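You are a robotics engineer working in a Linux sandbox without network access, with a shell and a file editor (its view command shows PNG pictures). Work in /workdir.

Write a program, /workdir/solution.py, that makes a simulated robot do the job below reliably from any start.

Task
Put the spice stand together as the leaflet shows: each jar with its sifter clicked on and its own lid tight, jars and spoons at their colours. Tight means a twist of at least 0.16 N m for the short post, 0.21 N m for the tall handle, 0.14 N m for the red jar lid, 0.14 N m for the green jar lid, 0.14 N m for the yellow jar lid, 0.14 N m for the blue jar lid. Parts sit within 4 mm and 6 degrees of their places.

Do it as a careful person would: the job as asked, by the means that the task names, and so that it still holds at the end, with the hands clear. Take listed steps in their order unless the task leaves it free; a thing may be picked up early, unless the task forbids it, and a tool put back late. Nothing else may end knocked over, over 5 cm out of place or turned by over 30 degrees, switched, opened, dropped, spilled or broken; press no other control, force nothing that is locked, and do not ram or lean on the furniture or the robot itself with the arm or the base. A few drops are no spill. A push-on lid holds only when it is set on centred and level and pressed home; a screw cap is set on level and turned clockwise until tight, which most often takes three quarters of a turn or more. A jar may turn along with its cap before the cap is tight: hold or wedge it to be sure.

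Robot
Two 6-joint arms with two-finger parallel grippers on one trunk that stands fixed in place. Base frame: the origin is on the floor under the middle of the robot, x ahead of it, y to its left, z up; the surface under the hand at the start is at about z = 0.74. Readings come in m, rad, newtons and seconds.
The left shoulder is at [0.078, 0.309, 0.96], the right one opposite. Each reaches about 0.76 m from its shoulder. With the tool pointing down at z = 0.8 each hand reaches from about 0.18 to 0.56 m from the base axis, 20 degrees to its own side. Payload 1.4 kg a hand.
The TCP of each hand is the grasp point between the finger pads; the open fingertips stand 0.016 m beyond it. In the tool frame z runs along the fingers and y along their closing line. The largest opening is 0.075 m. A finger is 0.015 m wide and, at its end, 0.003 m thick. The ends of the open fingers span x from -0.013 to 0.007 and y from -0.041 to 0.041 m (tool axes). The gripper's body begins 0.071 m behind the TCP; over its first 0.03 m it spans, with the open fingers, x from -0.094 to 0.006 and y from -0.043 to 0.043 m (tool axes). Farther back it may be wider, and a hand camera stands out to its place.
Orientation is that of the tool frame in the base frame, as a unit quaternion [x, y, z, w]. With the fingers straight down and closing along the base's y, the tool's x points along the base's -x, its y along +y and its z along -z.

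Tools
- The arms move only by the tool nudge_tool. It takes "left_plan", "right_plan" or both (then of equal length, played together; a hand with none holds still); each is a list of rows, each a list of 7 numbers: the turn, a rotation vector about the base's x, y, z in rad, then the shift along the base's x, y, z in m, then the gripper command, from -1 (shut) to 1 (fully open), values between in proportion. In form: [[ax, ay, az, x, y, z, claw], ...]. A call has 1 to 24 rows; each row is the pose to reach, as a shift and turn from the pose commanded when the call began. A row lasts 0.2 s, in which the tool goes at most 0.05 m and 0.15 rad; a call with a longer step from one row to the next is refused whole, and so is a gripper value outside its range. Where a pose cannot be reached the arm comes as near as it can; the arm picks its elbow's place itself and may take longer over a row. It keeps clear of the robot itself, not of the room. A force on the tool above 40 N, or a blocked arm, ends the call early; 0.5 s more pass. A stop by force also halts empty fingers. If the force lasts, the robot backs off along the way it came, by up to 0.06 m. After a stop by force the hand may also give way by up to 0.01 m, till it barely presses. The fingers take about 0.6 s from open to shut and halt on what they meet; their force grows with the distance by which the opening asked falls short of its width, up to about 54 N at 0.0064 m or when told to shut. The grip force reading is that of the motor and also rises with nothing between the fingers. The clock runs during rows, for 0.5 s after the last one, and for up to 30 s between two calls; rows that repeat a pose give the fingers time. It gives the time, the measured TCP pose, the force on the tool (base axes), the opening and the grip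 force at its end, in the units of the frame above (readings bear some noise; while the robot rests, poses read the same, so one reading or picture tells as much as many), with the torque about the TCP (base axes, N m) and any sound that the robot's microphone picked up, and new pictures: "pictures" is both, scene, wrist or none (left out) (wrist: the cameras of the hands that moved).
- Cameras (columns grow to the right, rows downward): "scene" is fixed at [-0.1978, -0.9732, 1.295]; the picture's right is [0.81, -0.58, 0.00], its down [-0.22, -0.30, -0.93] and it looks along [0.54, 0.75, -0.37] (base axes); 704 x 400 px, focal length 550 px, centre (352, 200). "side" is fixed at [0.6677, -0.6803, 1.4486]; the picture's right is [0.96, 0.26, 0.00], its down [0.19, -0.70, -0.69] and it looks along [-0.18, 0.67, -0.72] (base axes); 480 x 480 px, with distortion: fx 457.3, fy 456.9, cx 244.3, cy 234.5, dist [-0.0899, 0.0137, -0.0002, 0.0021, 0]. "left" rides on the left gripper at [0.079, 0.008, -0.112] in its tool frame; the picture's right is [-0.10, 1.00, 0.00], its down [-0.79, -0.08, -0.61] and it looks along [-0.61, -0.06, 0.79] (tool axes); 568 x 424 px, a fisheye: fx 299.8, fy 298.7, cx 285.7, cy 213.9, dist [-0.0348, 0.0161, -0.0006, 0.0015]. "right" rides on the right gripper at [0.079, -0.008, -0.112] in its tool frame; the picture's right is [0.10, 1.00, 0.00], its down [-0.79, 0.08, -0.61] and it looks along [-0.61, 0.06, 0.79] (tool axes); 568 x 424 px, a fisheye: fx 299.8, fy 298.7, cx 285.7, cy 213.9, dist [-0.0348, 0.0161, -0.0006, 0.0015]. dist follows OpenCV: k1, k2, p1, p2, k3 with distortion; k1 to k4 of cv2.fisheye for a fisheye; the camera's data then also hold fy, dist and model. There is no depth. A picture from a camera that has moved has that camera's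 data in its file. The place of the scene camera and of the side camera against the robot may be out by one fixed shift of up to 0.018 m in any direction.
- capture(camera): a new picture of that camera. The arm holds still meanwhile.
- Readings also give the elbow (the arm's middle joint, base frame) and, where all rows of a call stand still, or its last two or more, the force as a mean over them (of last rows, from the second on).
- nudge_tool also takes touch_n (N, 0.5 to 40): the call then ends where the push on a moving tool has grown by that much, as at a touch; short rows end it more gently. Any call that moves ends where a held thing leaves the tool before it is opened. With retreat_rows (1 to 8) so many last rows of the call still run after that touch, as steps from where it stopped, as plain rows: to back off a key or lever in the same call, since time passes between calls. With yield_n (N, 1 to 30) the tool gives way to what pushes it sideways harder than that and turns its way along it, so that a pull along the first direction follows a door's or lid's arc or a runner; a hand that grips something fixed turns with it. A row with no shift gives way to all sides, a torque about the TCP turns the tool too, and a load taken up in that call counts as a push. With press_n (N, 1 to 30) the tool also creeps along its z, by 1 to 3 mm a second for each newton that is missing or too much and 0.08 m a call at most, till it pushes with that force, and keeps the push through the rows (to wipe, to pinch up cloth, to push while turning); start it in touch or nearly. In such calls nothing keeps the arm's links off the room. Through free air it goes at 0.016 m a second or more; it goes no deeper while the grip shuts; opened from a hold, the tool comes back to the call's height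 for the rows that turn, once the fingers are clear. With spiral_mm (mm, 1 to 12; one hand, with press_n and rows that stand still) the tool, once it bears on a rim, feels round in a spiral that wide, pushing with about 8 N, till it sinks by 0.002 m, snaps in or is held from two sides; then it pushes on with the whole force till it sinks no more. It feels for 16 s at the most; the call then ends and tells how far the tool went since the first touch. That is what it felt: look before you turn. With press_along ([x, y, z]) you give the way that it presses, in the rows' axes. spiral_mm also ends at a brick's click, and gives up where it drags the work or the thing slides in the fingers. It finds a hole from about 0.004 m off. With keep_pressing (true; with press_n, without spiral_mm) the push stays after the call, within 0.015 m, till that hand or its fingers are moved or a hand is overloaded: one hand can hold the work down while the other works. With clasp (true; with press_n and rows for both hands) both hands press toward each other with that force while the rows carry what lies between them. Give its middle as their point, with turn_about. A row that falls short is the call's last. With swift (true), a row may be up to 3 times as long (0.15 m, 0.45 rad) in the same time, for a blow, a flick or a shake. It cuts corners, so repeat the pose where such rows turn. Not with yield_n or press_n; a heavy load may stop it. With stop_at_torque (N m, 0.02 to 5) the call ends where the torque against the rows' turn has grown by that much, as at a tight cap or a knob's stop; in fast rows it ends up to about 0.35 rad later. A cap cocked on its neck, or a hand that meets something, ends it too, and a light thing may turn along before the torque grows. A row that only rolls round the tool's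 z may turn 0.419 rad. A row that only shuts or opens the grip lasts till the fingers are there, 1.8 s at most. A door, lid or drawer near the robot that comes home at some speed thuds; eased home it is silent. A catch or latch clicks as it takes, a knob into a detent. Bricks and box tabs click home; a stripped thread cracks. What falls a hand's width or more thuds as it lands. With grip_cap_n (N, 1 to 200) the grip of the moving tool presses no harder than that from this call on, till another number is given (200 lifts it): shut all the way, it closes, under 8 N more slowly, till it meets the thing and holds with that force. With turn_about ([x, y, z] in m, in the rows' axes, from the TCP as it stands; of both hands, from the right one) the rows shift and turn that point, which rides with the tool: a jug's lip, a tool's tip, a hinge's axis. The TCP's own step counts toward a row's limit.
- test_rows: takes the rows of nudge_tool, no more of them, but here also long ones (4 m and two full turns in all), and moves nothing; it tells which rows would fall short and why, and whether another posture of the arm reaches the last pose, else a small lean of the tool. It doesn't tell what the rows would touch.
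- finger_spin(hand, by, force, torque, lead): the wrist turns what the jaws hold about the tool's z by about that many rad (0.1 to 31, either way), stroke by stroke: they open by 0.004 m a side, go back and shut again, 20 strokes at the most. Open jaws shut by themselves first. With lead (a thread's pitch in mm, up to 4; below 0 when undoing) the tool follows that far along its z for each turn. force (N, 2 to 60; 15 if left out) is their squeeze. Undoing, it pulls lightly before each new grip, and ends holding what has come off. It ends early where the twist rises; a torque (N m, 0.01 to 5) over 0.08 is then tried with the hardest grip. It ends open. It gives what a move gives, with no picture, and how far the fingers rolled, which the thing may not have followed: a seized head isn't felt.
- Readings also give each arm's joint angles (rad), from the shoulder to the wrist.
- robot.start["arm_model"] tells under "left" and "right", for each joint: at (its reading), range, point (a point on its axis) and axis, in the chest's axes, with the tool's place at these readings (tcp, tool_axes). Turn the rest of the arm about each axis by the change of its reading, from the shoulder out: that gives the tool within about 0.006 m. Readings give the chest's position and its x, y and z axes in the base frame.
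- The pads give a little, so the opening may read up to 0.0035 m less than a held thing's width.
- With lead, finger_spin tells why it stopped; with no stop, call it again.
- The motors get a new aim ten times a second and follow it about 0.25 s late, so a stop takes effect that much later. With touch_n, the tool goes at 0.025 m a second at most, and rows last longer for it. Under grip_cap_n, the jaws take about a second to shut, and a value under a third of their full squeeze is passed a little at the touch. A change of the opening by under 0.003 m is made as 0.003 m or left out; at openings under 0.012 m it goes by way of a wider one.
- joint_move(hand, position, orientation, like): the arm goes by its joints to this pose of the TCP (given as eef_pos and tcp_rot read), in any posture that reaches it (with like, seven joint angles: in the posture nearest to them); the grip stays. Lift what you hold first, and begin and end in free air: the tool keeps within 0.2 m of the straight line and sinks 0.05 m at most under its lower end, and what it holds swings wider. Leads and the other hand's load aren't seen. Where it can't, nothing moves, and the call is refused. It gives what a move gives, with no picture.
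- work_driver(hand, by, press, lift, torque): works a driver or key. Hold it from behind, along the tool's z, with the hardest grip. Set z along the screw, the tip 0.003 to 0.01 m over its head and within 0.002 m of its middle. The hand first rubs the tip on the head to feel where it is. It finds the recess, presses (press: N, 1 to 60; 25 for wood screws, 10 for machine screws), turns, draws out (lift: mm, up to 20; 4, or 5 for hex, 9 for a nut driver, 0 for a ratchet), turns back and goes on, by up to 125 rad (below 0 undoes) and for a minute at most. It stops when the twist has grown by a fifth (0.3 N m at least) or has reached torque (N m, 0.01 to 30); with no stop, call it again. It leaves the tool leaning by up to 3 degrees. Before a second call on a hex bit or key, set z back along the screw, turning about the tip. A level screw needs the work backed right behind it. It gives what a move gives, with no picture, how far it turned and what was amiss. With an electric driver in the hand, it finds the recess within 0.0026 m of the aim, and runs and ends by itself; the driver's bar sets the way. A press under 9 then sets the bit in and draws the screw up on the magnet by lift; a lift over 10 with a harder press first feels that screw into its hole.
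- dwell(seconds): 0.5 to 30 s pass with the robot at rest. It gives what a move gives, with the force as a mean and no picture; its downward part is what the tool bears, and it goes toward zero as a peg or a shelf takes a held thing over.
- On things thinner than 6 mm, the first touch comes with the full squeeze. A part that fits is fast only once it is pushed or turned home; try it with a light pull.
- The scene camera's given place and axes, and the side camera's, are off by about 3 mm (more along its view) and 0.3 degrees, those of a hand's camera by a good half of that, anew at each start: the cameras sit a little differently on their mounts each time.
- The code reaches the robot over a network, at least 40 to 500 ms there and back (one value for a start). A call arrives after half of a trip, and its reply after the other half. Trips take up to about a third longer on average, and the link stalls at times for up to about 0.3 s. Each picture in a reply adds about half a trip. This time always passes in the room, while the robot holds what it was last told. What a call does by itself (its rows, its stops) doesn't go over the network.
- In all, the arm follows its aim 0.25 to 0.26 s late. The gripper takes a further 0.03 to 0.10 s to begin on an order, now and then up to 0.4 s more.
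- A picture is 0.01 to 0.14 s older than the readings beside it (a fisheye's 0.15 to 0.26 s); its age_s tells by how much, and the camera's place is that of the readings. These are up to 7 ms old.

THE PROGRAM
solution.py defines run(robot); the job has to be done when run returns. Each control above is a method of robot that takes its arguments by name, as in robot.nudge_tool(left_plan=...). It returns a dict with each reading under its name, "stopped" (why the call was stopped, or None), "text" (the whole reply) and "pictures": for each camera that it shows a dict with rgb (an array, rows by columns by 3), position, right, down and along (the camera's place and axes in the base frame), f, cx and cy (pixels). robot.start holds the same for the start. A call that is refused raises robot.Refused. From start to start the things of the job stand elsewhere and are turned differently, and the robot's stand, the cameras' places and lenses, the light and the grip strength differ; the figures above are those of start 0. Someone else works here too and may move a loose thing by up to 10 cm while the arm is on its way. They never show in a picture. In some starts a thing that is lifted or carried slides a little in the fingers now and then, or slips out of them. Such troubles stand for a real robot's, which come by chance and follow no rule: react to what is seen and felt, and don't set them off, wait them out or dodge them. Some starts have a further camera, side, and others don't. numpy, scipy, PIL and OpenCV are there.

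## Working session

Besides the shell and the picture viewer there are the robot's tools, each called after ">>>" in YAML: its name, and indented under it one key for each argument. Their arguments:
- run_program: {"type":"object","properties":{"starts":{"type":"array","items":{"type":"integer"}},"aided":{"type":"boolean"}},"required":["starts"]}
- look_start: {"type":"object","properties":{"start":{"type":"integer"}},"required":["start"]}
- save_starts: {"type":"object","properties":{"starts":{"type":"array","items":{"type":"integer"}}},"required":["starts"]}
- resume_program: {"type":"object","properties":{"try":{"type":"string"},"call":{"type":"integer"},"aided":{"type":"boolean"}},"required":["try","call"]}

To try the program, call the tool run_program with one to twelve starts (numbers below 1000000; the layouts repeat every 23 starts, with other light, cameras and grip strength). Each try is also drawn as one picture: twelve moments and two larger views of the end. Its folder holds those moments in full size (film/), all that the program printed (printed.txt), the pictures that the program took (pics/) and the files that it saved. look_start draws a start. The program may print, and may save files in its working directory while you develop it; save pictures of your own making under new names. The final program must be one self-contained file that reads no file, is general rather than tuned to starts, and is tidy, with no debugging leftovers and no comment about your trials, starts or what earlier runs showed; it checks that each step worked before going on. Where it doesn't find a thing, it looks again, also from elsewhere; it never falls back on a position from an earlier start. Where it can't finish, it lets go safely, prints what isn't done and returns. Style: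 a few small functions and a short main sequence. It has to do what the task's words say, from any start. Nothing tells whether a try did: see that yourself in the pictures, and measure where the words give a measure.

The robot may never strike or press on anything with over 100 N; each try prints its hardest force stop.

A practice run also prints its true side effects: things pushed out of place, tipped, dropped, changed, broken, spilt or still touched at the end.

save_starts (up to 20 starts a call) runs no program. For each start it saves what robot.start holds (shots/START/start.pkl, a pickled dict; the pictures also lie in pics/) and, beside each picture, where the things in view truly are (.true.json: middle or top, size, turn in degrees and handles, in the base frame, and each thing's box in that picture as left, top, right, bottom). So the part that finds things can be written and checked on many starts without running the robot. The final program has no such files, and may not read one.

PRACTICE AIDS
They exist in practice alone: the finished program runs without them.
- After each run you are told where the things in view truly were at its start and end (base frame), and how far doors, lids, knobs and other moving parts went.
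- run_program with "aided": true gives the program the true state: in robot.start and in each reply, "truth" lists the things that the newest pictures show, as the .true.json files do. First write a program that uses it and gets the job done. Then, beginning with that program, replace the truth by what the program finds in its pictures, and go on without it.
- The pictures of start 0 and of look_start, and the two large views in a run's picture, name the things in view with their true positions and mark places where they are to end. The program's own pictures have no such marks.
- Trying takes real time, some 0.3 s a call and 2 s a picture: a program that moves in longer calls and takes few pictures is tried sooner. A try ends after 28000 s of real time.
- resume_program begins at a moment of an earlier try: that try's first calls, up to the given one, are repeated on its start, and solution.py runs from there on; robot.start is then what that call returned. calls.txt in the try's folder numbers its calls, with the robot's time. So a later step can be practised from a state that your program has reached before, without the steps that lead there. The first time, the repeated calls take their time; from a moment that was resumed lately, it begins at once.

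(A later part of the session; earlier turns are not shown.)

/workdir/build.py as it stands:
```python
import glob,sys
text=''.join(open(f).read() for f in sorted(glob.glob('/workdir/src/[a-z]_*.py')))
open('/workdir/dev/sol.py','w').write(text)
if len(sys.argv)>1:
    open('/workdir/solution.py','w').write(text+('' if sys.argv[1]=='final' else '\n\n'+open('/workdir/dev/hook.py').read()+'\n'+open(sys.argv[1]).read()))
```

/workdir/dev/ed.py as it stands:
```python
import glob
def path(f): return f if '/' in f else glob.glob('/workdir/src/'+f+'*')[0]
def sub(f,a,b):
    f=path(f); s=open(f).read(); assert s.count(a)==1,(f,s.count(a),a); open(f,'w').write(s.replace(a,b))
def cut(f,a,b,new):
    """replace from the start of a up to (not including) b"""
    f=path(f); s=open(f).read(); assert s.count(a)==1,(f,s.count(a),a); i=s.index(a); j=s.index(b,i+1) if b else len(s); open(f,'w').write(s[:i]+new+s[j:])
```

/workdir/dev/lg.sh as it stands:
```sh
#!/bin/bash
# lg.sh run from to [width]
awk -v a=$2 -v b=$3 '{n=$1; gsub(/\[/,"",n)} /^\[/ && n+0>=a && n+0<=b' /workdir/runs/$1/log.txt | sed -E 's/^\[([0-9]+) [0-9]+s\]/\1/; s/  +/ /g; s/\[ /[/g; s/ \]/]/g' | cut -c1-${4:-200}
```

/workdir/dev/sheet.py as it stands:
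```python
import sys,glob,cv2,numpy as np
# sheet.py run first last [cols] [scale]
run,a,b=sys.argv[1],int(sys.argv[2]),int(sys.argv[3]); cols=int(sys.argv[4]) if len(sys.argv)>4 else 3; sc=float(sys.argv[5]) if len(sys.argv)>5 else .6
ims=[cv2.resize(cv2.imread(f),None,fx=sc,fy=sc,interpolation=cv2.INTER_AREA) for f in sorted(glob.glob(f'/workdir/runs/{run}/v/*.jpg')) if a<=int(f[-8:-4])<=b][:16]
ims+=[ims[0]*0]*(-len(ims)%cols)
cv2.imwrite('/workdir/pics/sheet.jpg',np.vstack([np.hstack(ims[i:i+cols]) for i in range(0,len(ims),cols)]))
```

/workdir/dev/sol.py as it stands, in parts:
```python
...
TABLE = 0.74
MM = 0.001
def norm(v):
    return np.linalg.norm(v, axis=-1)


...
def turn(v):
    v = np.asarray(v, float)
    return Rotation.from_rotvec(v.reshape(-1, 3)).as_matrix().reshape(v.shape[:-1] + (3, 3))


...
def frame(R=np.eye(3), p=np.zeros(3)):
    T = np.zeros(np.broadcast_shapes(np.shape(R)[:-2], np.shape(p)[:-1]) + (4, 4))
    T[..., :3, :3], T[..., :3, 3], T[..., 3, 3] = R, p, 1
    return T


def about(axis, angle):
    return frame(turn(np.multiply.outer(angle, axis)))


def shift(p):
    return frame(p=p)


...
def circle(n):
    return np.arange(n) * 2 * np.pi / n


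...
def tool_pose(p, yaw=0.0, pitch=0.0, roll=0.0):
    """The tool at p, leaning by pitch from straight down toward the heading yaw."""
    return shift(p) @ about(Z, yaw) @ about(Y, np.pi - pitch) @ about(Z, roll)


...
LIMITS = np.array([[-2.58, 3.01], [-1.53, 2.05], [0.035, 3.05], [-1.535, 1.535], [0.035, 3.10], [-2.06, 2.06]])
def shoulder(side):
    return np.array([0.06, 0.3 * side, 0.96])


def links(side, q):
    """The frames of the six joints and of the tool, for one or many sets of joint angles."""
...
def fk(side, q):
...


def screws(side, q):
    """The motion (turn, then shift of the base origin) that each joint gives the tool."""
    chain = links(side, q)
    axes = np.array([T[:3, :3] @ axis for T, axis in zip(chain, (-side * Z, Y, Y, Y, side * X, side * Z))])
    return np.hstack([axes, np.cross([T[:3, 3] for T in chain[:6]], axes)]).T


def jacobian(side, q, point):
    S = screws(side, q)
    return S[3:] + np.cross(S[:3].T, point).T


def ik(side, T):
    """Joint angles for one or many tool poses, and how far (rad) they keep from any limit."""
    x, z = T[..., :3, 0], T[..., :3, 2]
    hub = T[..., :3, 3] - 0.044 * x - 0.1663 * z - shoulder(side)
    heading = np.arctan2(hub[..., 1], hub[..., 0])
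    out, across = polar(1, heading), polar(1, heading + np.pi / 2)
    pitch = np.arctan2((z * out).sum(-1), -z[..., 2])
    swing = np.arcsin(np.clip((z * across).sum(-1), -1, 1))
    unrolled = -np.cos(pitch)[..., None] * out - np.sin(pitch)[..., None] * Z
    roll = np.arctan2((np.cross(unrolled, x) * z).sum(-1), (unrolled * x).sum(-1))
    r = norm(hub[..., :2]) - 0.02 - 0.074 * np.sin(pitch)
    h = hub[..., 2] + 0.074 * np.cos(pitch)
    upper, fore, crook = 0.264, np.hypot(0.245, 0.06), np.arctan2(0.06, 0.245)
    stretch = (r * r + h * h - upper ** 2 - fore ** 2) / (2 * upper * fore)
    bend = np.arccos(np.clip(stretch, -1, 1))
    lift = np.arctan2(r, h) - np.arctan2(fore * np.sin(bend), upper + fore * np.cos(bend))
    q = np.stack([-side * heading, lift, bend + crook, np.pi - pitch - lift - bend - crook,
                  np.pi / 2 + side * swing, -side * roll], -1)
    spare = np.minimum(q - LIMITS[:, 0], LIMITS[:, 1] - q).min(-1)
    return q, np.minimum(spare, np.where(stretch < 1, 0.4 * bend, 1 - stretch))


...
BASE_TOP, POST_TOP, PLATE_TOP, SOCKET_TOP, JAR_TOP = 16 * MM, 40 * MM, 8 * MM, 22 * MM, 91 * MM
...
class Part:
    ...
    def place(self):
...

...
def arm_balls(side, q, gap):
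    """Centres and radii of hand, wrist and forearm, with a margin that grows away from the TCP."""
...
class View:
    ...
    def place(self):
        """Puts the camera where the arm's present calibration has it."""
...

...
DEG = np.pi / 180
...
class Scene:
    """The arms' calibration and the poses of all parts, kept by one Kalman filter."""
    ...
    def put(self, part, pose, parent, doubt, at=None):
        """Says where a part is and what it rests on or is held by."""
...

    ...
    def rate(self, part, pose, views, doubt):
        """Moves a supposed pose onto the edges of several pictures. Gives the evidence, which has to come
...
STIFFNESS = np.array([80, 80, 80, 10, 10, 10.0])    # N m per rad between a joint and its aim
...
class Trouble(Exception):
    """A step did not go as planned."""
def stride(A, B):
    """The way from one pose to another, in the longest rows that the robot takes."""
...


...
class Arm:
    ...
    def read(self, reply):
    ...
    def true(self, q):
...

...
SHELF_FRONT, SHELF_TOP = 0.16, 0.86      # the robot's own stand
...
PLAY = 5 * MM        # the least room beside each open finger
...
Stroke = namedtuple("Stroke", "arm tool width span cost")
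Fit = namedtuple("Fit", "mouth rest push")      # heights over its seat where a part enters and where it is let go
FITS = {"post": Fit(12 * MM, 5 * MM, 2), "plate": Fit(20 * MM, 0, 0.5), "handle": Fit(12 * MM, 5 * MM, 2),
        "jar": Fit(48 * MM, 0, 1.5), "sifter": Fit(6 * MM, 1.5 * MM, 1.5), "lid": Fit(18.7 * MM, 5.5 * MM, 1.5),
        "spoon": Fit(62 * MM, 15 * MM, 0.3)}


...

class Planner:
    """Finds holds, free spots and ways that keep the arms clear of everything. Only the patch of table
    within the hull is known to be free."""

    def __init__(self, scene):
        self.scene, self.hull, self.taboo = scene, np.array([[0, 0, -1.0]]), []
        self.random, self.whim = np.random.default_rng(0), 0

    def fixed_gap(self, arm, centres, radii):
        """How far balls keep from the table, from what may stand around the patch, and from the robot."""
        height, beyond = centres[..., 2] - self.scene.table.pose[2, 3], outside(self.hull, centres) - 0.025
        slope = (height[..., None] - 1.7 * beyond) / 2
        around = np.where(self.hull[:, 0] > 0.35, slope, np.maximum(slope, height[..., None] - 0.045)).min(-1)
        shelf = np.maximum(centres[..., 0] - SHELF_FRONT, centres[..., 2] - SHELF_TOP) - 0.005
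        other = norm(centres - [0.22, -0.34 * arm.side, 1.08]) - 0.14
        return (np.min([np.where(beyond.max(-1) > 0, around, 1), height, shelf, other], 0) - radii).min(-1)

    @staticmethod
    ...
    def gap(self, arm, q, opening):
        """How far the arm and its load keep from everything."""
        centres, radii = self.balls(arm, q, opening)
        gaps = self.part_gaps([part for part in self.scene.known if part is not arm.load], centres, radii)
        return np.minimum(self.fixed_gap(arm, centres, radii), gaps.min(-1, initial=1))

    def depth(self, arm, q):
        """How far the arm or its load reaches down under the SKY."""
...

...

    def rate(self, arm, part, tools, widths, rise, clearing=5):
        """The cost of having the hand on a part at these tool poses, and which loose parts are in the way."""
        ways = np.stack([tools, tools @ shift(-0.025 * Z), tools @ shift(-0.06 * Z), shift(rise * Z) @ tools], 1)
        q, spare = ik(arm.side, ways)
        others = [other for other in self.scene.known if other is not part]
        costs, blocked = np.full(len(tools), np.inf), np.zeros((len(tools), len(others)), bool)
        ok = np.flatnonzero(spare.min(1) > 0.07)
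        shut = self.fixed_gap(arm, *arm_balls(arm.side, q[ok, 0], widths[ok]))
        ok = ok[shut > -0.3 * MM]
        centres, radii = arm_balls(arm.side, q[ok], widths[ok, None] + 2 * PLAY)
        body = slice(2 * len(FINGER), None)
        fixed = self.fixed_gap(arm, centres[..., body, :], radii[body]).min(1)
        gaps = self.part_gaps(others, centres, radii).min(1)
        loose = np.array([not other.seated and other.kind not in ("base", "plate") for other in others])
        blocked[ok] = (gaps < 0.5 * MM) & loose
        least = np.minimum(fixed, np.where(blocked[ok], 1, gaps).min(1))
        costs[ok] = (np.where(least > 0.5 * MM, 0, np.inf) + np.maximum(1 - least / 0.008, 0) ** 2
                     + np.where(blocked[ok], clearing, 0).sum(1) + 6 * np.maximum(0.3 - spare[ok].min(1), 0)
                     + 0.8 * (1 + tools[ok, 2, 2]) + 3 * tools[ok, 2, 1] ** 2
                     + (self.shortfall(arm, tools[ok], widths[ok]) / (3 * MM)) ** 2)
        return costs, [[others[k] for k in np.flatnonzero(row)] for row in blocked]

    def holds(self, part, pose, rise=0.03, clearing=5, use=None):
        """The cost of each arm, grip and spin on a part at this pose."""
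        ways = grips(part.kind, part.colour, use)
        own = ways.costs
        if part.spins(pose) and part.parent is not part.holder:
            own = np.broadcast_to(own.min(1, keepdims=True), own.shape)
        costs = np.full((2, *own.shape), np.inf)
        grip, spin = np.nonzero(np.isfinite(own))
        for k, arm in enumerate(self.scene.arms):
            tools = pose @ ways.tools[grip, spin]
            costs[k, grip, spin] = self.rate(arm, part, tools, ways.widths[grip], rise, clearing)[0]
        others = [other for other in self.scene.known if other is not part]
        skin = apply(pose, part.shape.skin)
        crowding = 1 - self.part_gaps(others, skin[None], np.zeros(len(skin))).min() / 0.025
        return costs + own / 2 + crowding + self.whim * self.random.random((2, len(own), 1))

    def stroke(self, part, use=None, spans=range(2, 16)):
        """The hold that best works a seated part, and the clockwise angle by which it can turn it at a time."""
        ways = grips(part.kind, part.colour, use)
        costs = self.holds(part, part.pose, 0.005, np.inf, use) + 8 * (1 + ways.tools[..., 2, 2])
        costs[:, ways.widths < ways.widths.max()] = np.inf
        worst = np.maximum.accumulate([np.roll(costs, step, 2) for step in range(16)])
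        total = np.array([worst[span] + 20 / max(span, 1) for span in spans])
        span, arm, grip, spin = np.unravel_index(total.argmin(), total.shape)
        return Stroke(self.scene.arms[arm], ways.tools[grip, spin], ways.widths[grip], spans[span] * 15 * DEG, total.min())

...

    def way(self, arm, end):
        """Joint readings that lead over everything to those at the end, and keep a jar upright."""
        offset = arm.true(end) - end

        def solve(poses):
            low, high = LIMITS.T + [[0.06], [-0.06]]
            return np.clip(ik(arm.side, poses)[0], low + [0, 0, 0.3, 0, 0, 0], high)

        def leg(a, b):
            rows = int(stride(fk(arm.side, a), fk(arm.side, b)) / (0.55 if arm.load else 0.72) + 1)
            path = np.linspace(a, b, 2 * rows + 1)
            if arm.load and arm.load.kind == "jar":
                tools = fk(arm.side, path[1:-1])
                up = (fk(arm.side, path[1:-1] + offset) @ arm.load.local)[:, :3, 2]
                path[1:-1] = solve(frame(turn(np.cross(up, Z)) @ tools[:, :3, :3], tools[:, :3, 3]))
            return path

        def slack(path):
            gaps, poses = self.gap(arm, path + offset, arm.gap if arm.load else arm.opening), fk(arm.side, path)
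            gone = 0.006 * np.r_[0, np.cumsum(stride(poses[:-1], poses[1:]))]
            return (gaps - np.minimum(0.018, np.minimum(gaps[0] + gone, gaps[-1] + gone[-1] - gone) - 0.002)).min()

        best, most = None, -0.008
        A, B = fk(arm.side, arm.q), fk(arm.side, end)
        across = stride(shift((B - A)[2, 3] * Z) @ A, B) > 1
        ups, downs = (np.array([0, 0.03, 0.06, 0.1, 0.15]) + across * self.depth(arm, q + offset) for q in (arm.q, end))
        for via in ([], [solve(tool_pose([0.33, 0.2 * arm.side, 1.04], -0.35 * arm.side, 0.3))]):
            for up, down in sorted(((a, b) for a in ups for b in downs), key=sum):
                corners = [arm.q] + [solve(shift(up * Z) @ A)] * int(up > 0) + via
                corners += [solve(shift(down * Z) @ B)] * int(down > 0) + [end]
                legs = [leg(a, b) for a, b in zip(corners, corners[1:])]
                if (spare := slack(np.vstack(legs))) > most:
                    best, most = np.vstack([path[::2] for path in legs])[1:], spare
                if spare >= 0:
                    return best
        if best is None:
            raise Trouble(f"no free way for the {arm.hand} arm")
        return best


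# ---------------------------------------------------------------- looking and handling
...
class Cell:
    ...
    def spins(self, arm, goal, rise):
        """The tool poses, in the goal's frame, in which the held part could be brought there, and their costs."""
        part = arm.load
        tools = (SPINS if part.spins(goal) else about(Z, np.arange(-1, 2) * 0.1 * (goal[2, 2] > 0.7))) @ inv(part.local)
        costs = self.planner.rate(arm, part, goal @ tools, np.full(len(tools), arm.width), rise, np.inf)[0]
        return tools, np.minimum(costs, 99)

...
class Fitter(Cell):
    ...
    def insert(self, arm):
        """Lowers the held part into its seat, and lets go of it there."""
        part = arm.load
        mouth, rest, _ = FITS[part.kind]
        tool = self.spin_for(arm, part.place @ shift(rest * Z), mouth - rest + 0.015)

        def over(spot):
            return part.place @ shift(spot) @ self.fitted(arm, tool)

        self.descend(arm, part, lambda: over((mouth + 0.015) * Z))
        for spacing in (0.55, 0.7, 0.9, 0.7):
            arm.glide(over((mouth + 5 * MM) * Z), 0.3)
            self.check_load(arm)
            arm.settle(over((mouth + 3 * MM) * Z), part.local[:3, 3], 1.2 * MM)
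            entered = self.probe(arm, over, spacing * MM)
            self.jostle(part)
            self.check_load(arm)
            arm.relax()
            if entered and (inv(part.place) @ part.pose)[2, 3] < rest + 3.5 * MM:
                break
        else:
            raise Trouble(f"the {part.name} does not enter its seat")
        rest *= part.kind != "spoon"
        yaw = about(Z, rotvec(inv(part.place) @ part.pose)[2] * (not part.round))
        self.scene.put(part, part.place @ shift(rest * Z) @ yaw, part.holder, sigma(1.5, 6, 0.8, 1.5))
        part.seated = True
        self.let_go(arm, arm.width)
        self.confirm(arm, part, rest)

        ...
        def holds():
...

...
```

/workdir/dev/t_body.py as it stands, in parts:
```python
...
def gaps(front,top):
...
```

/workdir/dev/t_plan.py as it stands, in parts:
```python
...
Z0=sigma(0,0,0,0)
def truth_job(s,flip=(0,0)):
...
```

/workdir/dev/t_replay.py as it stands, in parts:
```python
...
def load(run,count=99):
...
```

```bash
cd /workdir; cat dev/t_plan.py; cat tools_truth.py
```

```text
import sys,time; sys.path[:0]=['/workdir/dev','/workdir']
from sol import *
from tools_truth import things,start
from t_find import short
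cv2.setNumThreads(1)
class R:
    def __init__(s,st): s.start=st
Z0=sigma(0,0,0,0)
def truth_job(s,flip=(0,0)):
    job=Job(R(start(s))); sc=job.scene
    th=things(s); base=[t for t in th if 'base' in t['name']][0]
    for t in th:
        n=short(t['name']); p=[p for p in sc.all if p.name==n and not p.parent][0]; yaw=np.radians(t['yaw']); c=np.array(t['centre'])
        if p.kind=='spoon':
            yaw+=np.pi/2
            if polar(1,yaw)@(c-base['centre'])<0: yaw+=np.pi
        if p.kind=='handle': yaw+=np.pi/2+np.pi*flip[1]
        if p.kind=='post': yaw+=np.pi*flip[0]
        sc.put(p,sc.table.spot(c,yaw)@shift(12*MM*Z*(p.kind=='plate'))@p.rest(p.long),sc.table,Z0)
    d=polar(1,np.radians(base['yaw']+90)); side=np.array([d[1],-d[0],0])
    todo=[(sc.lids[1],(-.12,.25),side),(sc.lids[2],(-.02,.26),side)]+[(p,o,d) for p,o in zip([p for p in sc.sifters if not p.parent],((0,-.13),(.07,-.12),(-.1,-.1)))]
    for p,off,way in todo:
        for k in range(20):
            c=base['centre']+d*off[0]+side*off[1]+way*.005*k
            if min(o.distance(np.array([[c[0],c[1],.745]]))[0] for o in sc.known)>p.radius+.012: break
        sc.put(p,sc.table.spot(c),sc.table,Z0)
    job.planner.hull=patch(sc.known); job.planner.taboo.append((sc.plate.middle,.12)); return job
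def describe(m,last):
    g=grips(m.part.kind,m.part.colour); T=m.part.pose@m.tool
    return '%s:%s h%.0f t%.0f p%.0f%s%s'%(m.arm.hand[0],m.part.name,g.points[m.grip][2]*1e3,np.degrees(np.arccos(min(1,-m.tool[2,2])))*np.sign(m.tool[2,0]),np.degrees(np.arccos(min(1,-T[2,2]))),' i%.0f'%np.degrees(np.arcsin(abs(T[2,1]))) if abs(T[2,1])>.15 else '','' if last else '>up' if m.goal[2,2]>.7 else '>ly')
def simulate(job,part):
    out=[]; sc=job.scene
    for k in range(8):
        try: m,last=job.next_move(part)
        except Trouble: out.append('STUCK:'+part.name); break
        if not last or part.kind in('post','handle','spoon') or (m.part.pose@m.tool)[2,2]>-.8: out.append(describe(m,last))
        if last: break
        sc.put(m.part,m.goal,sc.table,Z0)
    else: out.append('LOOP')
    sc.put(part,part.place@shift(FITS[part.kind].rest*Z*(part.kind!='spoon')),part.holder,Z0); part.seated=True
    if part.kind in THREADS or part.kind=='sifter':
        s=job.planner.stroke(part) if part.kind!='sifter' else job.planner.stroke(part,'press',[0])
        out.append('NOSTROKE' if s.cost==np.inf else '(%s%.0f/%.0f)'%(s.arm.hand[0],np.degrees(s.span),np.degrees(np.arccos(min(1,-s.tool[2,2])))))
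    sc.put(part,part.place,part.holder,Z0); part.done=True
    return out
if __name__=='__main__':
    for s in map(int,sys.argv[1:]):
        job=truth_job(s); t0=time.time(); out=[]
        for step in job.scene.steps:
            w=list(step)
            while w: w.sort(key=job.ease); out+=simulate(job,w.pop(0))
            out.append('|')
        print(s,job.scene.base.middle[:2].round(2),*out,'%.0fs'%(time.time()-t0),flush=True)
import json,glob,pickle,numpy as np
def things(s):
    out=[]
    for f in sorted(glob.glob(f'/workdir/shots/{s}/pics/*.true.json')):
        for t in json.load(open(f))['things']:
            if not any(o['name']==t['name'] and np.allclose(o['centre'],t['centre'],atol=0.003) for o in out): out.append(t)
    return sorted(out,key=lambda t:t['name'])
def start(s): return pickle.load(open(f'/workdir/shots/{s}/start.pkl','rb'))
```

View /workdir/pics/map.png

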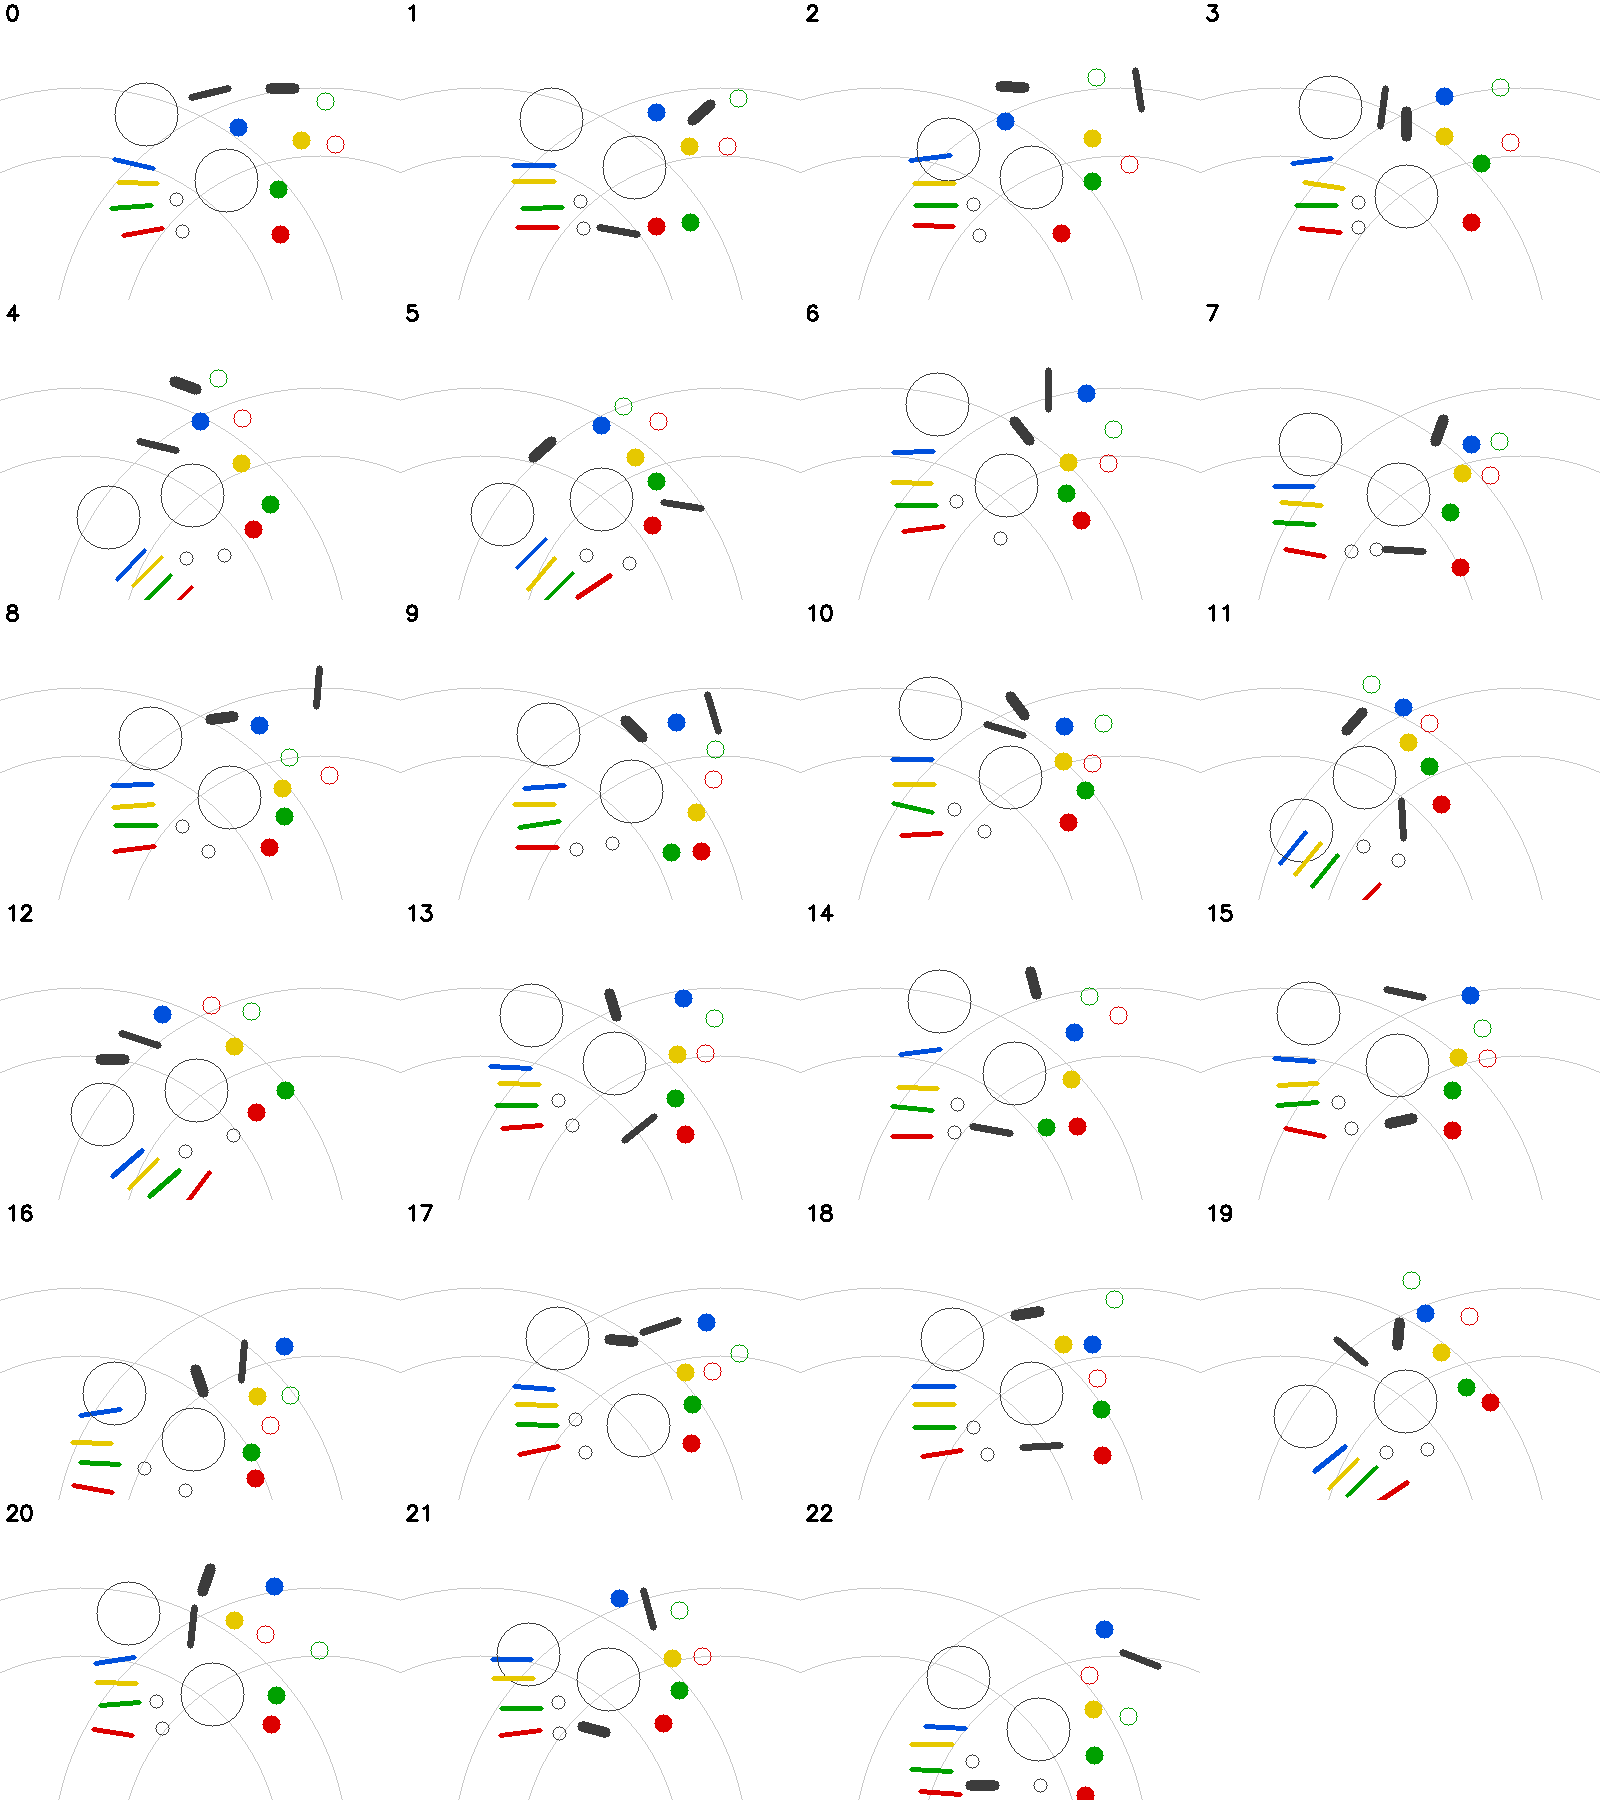

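```bash
cd /workdir && dev/lg.sh 034_start17 1014 1043 | grep -v settle | cut -c1-140; python3 dev/sheet.py 034_start17 1014 1043 3 0.5; cat > /tmp/t.py <<'EOF'
import sys; sys.path[:0]=['/workdir/dev']
from t_body import *
G=gaps(.16,.86).min(1); S=np.array([shoulder(d[0]) for d in D])
res=[]
for R in np.arange(.04,.16,.01):
  for top in (.92,.96,1.0,1.04,1.08):
    M=(np.maximum(norm((C-S[:,None])[...,:2])-R,C[...,2]-top)-r).min(1); g=np.minimum(G,M)
    res.append((((g>.005)&bad).sum(),((g<.005)&~bad).sum(),round(R,2),top))
print(sorted(res,key=lambda x:4*x[0]+x[1])[:6]); print(((G<.005)&~bad).sum())
EOF
python3 /tmp/t.py
```

```text
1014 MOUNT blue lid real 2461 cpu 72 pics 346 moves 2037
1014 STROKE blue lid right span 90 tilt 40 cost 6.9
1016 look blue lid 0.52 moved [0. -0. -0.3] 0.0deg low:
1018 look blue lid 0.49 moved [-0. -0. 0.] 0.0deg low:
1022 grip 44.5 F 52
1023 push [-0. -0. -28.] off [-5.5 -7.4 -9.] rot [-2.2 1.1 -0.5] F [3.1, 1.6, 24.2] Mz 0.04 axis 0.05
1024 robot: right hand out of reach, approached as far as the arm can: row 12 (row 12: the arm would meet the robot's body; short by 0.004 m
1024 push [-0. -0. -28.] off [-4.4 -9.9 -7.2] rot [-2.7 1.5 20.9] F [-0.5, -2.0, 27.2] Mz 0.08 axis 0.09
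1025 robot: right hand out of reach, approached as far as the arm can: row 1 (row 1: the arm would meet the robot's body; short by 0.009 m a
1025 push [-0. -0. -28.] off [-3.9 -8.2 -7.4] rot [-2.8 1. 2.4] F [-1.1, -2.9, 27.2] Mz 0.03 axis 0.05
1025 TROUBLE the blue lid cannot be turned
1028 robot: right hand out of reach, approached as far as the arm can: row 1 (row 1: the arm would meet the robot's body; short by 0.027 m a
1033 MOUNT blue lid real 2526 cpu 73 pics 350 moves 2095
1033 STROKE blue lid right span 90 tilt 40 cost 6.9
1035 look blue lid 0.43 moved [0. 0. -0.1] 0.0deg low:
1037 look blue lid 0.44 moved [-0. 0. -0.] 0.0deg low:
1037 TROUBLE the blue lid is not where it was
1037 GAVE UP blue lid
469 41
[(np.int64(0), np.int64(43), np.float64(0.06), 1.0), (np.int64(1), np.int64(41), np.float64(0.05), 1.0), (np.int64(2), np.int64(41), np.float64(0.06), 0.96), (np.int64(3), np.int64(38), np.float64(0.05), 0.96), (np.int64(0), np.int64(50), np.float64(0.06), 1.04), (np.int64(1), np.int64(47), np.float64(0.05), 1.04)]
36
```

View /workdir/pics/sheet.jpg

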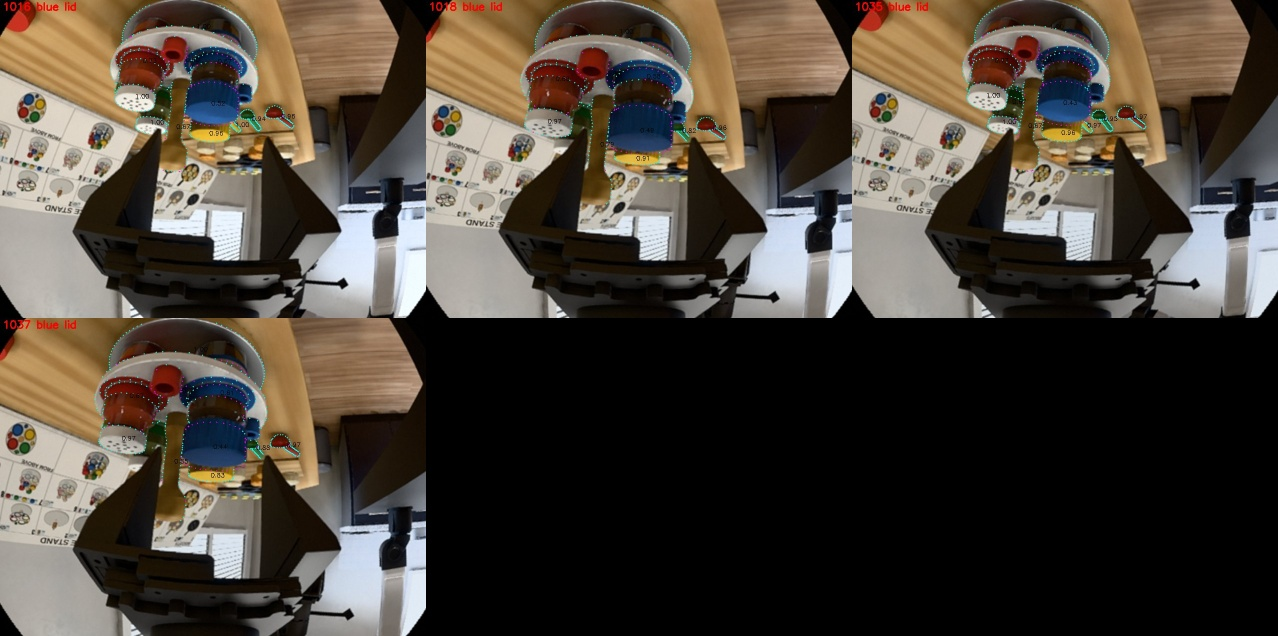

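```bash
cd /workdir && cat > /tmp/e.py <<'EOF'
import sys; sys.path.insert(0,'/workdir/dev')
from ed import *
cut('a_','def screws(side, q):','def ik(side, T):','''def screws(side, q):
    """The motion (turn, then shift of the base origin) that each joint gives the tool."""
    chain = links(side, q)
    axes = np.stack([T[..., :3, :3] @ axis for T, axis in zip(chain, (-side * Z, Y, Y, Y, side * X, side * Z))], -1)
    return np.concatenate([axes, np.cross(np.stack([T[..., :3, 3] for T in chain[:6]], -1), axes, axis=-2)], -2)


def jacobian(side, q, point):
    S = screws(side, q)
    return S[..., 3:, :] + np.cross(S[..., :3, :], point[..., None], axis=-2)


def margin(q):
    """How far (rad) the joints keep from their limits."""
    return np.minimum(q - LIMITS[:, 0], LIMITS[:, 1] - q).min(-1)


''')
sub('a_','''    spare = np.minimum(q - LIMITS[:, 0], LIMITS[:, 1] - q).min(-1)
    return q, np.minimum(spare, np.where''','''    return q, np.minimum(margin(q), np.where''')

# ---- planner
sub('f_','''class Planner:
''','''def own_gap(side, centres, radii):
    """How far balls keep from the robot's shelf, the arm's mount and the other arm where it is parked."""
    shelf = np.maximum(centres[..., 0] - SHELF_FRONT, centres[..., 2] - SHELF_TOP)
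    mount = np.maximum(norm((centres - shoulder(side))[..., :2]) - 0.06, centres[..., 2] - 1.0)
    other = norm(centres - [0.22, -0.34 * side, 1.08]) - 0.135
    return (np.min([shelf, mount, other], 0) - radii).min(-1) - 0.005


def aim_gap(arm, q, opening, press=0):
    """The same for the pose that has to be commanded to get these joint angles and this push downward."""
    q = q - arm.error[:6]
    if press:
        q = q - press * jacobian(arm.side, q, fk(arm.side, q)[..., :3, 3])[..., 2, :] / STIFFNESS
    return np.minimum(own_gap(arm.side, *arm_balls(arm.side, q, opening)) - 0.004 - 0.0003 * press, margin(q) + 0.02)


class Planner:
''')
sub('f_','''        shelf = np.maximum(centres[..., 0] - SHELF_FRONT, centres[..., 2] - SHELF_TOP) - 0.005
        other = norm(centres - [0.22, -0.34 * arm.side, 1.08]) - 0.14
        return (np.min([np.where(beyond.max(-1) > 0, around, 1), height, shelf, other], 0) - radii).min(-1)
''','''        room = np.minimum(np.where(beyond.max(-1) > 0, around, 1), height) - radii
        return np.minimum(room.min(-1), own_gap(arm.side, centres, radii))
''')
sub('f_','''        return np.minimum(self.fixed_gap(arm, centres, radii), gaps.min(-1, initial=1))
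''','''        return np.min([self.fixed_gap(arm, centres, radii), aim_gap(arm, q, opening), gaps.min(-1, initial=1)], 0)
''')
cut('f_','    def rate(self, arm, part, tools, widths, rise, clearing=5):','        body = slice(','''    def rate(self, arm, part, tools, widths, rise, clearing=5, press=0, leeway=0):
        """The cost of having the hand on a part at these tool poses, and which loose parts are in the way."""
        ways = np.stack([tools, tools @ shift(-0.025 * Z), tools @ shift(-0.06 * Z), shift(rise * Z) @ tools], 1)
        q, spare = ik(arm.side, ways)
        others = [other for other in self.scene.known if other is not part]
        costs, blocked = np.full(len(tools), np.inf), np.zeros((len(tools), len(others)), bool)
        ok = np.flatnonzero(spare.min(1) > 0.07 - 13 * leeway)
        ok = ok[self.fixed_gap(arm, *arm_balls(arm.side, q[ok, 0], widths[ok])) > -0.3 * MM - leeway]
        for way, force in ((0, 0), (2, 0), (0, press))[:3 if press else 2]:
            ok = ok[aim_gap(arm, q[ok, way], widths[ok], force) > -leeway]
        centres, radii = arm_balls(arm.side, q[ok], widths[ok, None] + 2 * PLAY)
''')
sub('f_','np.where(least > 0.5 * MM, 0, np.inf)','np.where(least > 0.5 * MM - leeway, 0, np.inf)')
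sub('f_','def holds(self, part, pose, rise=0.03, clearing=5, use=None):','def holds(self, part, pose, rise=0.03, clearing=5, use=None, press=0):')
sub('f_','ways.widths[grip], rise, clearing)[0]','ways.widths[grip], rise, clearing, press)[0]')
sub('f_','''        costs = self.holds(part, part.pose, 0.005, np.inf, use) + 8''','''        costs = self.holds(part, part.pose, 0.005, np.inf, use, PRESSES[part.kind]) + 8''')
sub('f_','''        "spoon": Fit(62 * MM, 15 * MM, 0.3)}
''','''        "spoon": Fit(62 * MM, 15 * MM, 10 * MM, 0.3)}
PRESSES = {"post": 3, "handle": 3, "sifter": 33, "lid": 28}     # newtons downward while a part is worked
''')
cut('f_','Fit = namedtuple(','        "spoon": Fit(','''Fit = namedtuple("Fit", "mouth rest slack push")    # heights over its seat where a part enters and where it is let go
FITS = {"post": Fit(12 * MM, 5 * MM, 2 * MM, 2), "plate": Fit(20 * MM, 0, 3 * MM, 0.5),
        "handle": Fit(12 * MM, 5 * MM, 2 * MM, 2), "jar": Fit(48 * MM, 0, 3 * MM, 1.5),
        "sifter": Fit(6 * MM, 1.5 * MM, 2 * MM, 1.5), "lid": Fit(18.7 * MM, 5.5 * MM, 4 * MM, 1.5),
''')
cut('f_','    def way(self, arm, end):',None,'''    def way(self, arm, end):
        """Joint readings that lead over or round everything to those at the end, and keep a jar upright."""
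        offset, jar = arm.true(end) - end, arm.load and arm.load.kind == "jar"
        A, B = fk(arm.side, arm.q), fk(arm.side, end)
        across = stride(shift((B - A)[2, 3] * Z) @ A, B) > 1
        ups, downs = (np.array([0, 0.03, 0.06, 0.1, 0.15]) + across * self.depth(arm, q + offset) for q in (arm.q, end))

        def solve(poses):
            low, high = LIMITS.T + [[0.06], [-0.06]]
            return np.clip(ik(arm.side, poses)[0], low + [0, 0, 0.3, 0, 0, 0], high)

        def axes(path):
            return (fk(arm.side, path + offset) @ arm.load.local)[:, :3, 2]

        def leg(a, b):
            rows = int(stride(fk(arm.side, a), fk(arm.side, b)) / (0.55 if arm.load else 0.72) + 1)
            path = np.linspace(a, b, 2 * rows + 1)
            if jar:
                tools = fk(arm.side, path[1:-1])
                path[1:-1] = solve(frame(turn(np.cross(axes(path[1:-1]), Z)) @ tools[:, :3, :3], tools[:, :3, 3]))
            return path

        def slack(path):
            steps = stride(fk(arm.side, path[:-1]), fk(arm.side, path[1:]))
            if jar and (axes(path)[:, 2].min() < np.cos(15 * DEG) or steps.max() > 1):
                return -1
            gaps = self.gap(arm, path + offset, arm.gap if arm.load else arm.opening)
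            gone = 0.006 * np.r_[0, np.cumsum(steps)]
            return (gaps - np.minimum(0.018, np.minimum(gaps[0] + gone, gaps[-1] + gone[-1] - gone) - 0.002)).min()

        def detours():
            for via in ([], [solve(tool_pose([0.33, 0.2 * arm.side, 1.04], -0.35 * arm.side, 0.3))]):
                yield from ((up, via, down) for up, down in sorted(((a, b) for a in ups for b in downs), key=sum))
            for k in range(150):
                shares = np.sort(self.random.random(1 + k // 50))
                tools = fk(arm.side, arm.q + np.outer(shares, end - arm.q))
                asides = self.random.uniform([-0.12, -0.15, 0], [0.06, 0.15, 0.1], (len(tools), 3))
                tools = shift(asides + np.outer(self.depth(arm, solve(tools) + offset), Z)) @ tools
                if jar:
                    tools[:, :3, :3] = turn(np.cross(axes(solve(tools)), Z)) @ fk(arm.side, solve(tools))[:, :3, :3]
                yield self.random.choice(ups[:3]), list(solve(tools)), self.random.choice(downs[:3])

        best, most = None, -0.008
        for up, via, down in detours():
            corners = [arm.q] + [solve(shift(up * Z) @ A)] * int(up > 0) + via
            corners += [solve(shift(down * Z) @ B)] * int(down > 0) + [end]
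            legs = [leg(a, b) for a, b in zip(corners, corners[1:])]
            if (spare := slack(np.vstack(legs))) > most:
                best, most = np.vstack([path[::2] for path in legs])[1:], spare
            if most >= 0:
                break
        if best is None:
            raise Trouble(f"no free way for the {arm.hand} arm")
        return best
''')
sub('g_','np.full(len(tools), arm.width), rise, np.inf)[0]','np.full(len(tools), arm.width), rise, np.inf, 0, 3 * MM)[0]')
s=open(path('h_')).read().replace('mouth, rest, _ = FITS[part.kind]','mouth, rest, *_ = FITS[part.kind]'); open(path('h_'),'w').write(s)
EOF
python3 /tmp/e.py && python3 build.py && cat > dev/t_berth.py <<'EOF'
import sys; sys.path[:0]=['/workdir/dev','/workdir']
from t_plan import *
job=truth_job(16); model=Planner(Scene(job.arms)); scene=model.scene; model.hull=np.array([[1,0,-.9],[-1,0,.1],[0,1,-.6],[0,-1,-.6]])
for x in map(float,sys.argv[1:]):
    row=[]
    for y in (0,-.05,-.1,-.15,-.2):
        scene.put(scene.base,shift([x,y,TABLE]),scene.table,Z0); best=(999,)
        for yaw in circle(24)[:6]:
            scene.plate.seat=shift(POST_TOP*Z)@about(Z,yaw)
            for part in sum(scene.steps[:-1],[]): scene.put(part,part.place,part.holder,Z0)
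            st=[model.stroke(l) for l in scene.lids]; sp=[2*model.holds(s,s.place@shift(FITS['spoon'].rest*Z),.06,np.inf).min() for s in scene.spoons]
            c=np.minimum([s.cost for s in st]+sp,50).sum()
            if c<best[0]: best=(c,min(s.span for s in st)/DEG,max(np.arccos(min(1,-s.tool[2,2])) for s in st)/DEG,max(sp))
        row.append('%4.0f s%3.0f t%2.0f sp%4.1f'%best)
    print(x,' | '.join(row),flush=True)
EOF
export OMP_NUM_THREADS=1 OPENBLAS_NUM_THREADS=1; time (python3 dev/t_berth.py .33 .36 .39 .42 > /tmp/a & python3 dev/t_berth.py .45 .48 .51 .54 > /tmp/b; wait); cat /tmp/a /tmp/b
```

```text
0.33   36 s 30 t20 sp 2.5 |   36 s 30 t20 sp 2.8 |   35 s 30 t20 sp 2.8 |   36 s 30 t20 sp 2.8 |   36 s 30 t10 sp 2.8
0.36   34 s 60 t10 sp 2.7 |   34 s 60 t10 sp 4.1 |   34 s 45 t30 sp 2.8 |   34 s 45 t20 sp 3.2 |   33 s 45 t10 sp 3.1
0.39   35 s 75 t10 sp 2.7 |   35 s 60 t30 sp 2.7 |   34 s 60 t30 sp 3.6 |   32 s 60 t30 sp 2.9 |   32 s 60 t10 sp 3.1
0.42   41 s 45 t30 sp 2.5 |   36 s 60 t30 sp 2.7 |   35 s 45 t30 sp 2.9 |   33 s 60 t30 sp 2.9 |   33 s 60 t30 sp 2.9
0.45   44 s 45 t40 sp 4.6 |   40 s 60 t40 sp 2.9 |   36 s 60 t30 sp 2.9 |   35 s 60 t30 sp 3.0 |   34 s 60 t30 sp 2.9
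0.48   48 s 30 t40 sp 4.2 |   42 s 60 t40 sp 2.9 |   40 s 60 t40 sp 2.9 |   37 s 60 t30 sp 3.0 |   36 s 60 t30 sp 2.9
0.51   51 s 30 t40 sp 4.2 |   49 s 30 t40 sp 3.1 |   45 s 45 t40 sp 3.3 |   42 s 45 t40 sp 3.4 |   39 s 60 t40 sp 3.1
0.54   87 s 30 t48 sp 3.3 |   86 s 30 t48 sp 3.3 |   51 s 30 t48 sp 4.0 |   48 s 45 t48 sp 3.3 |   49 s 45 t48 sp 3.1
real	1m59.657s
user	3m23.411s
sys	0m5.135s
```

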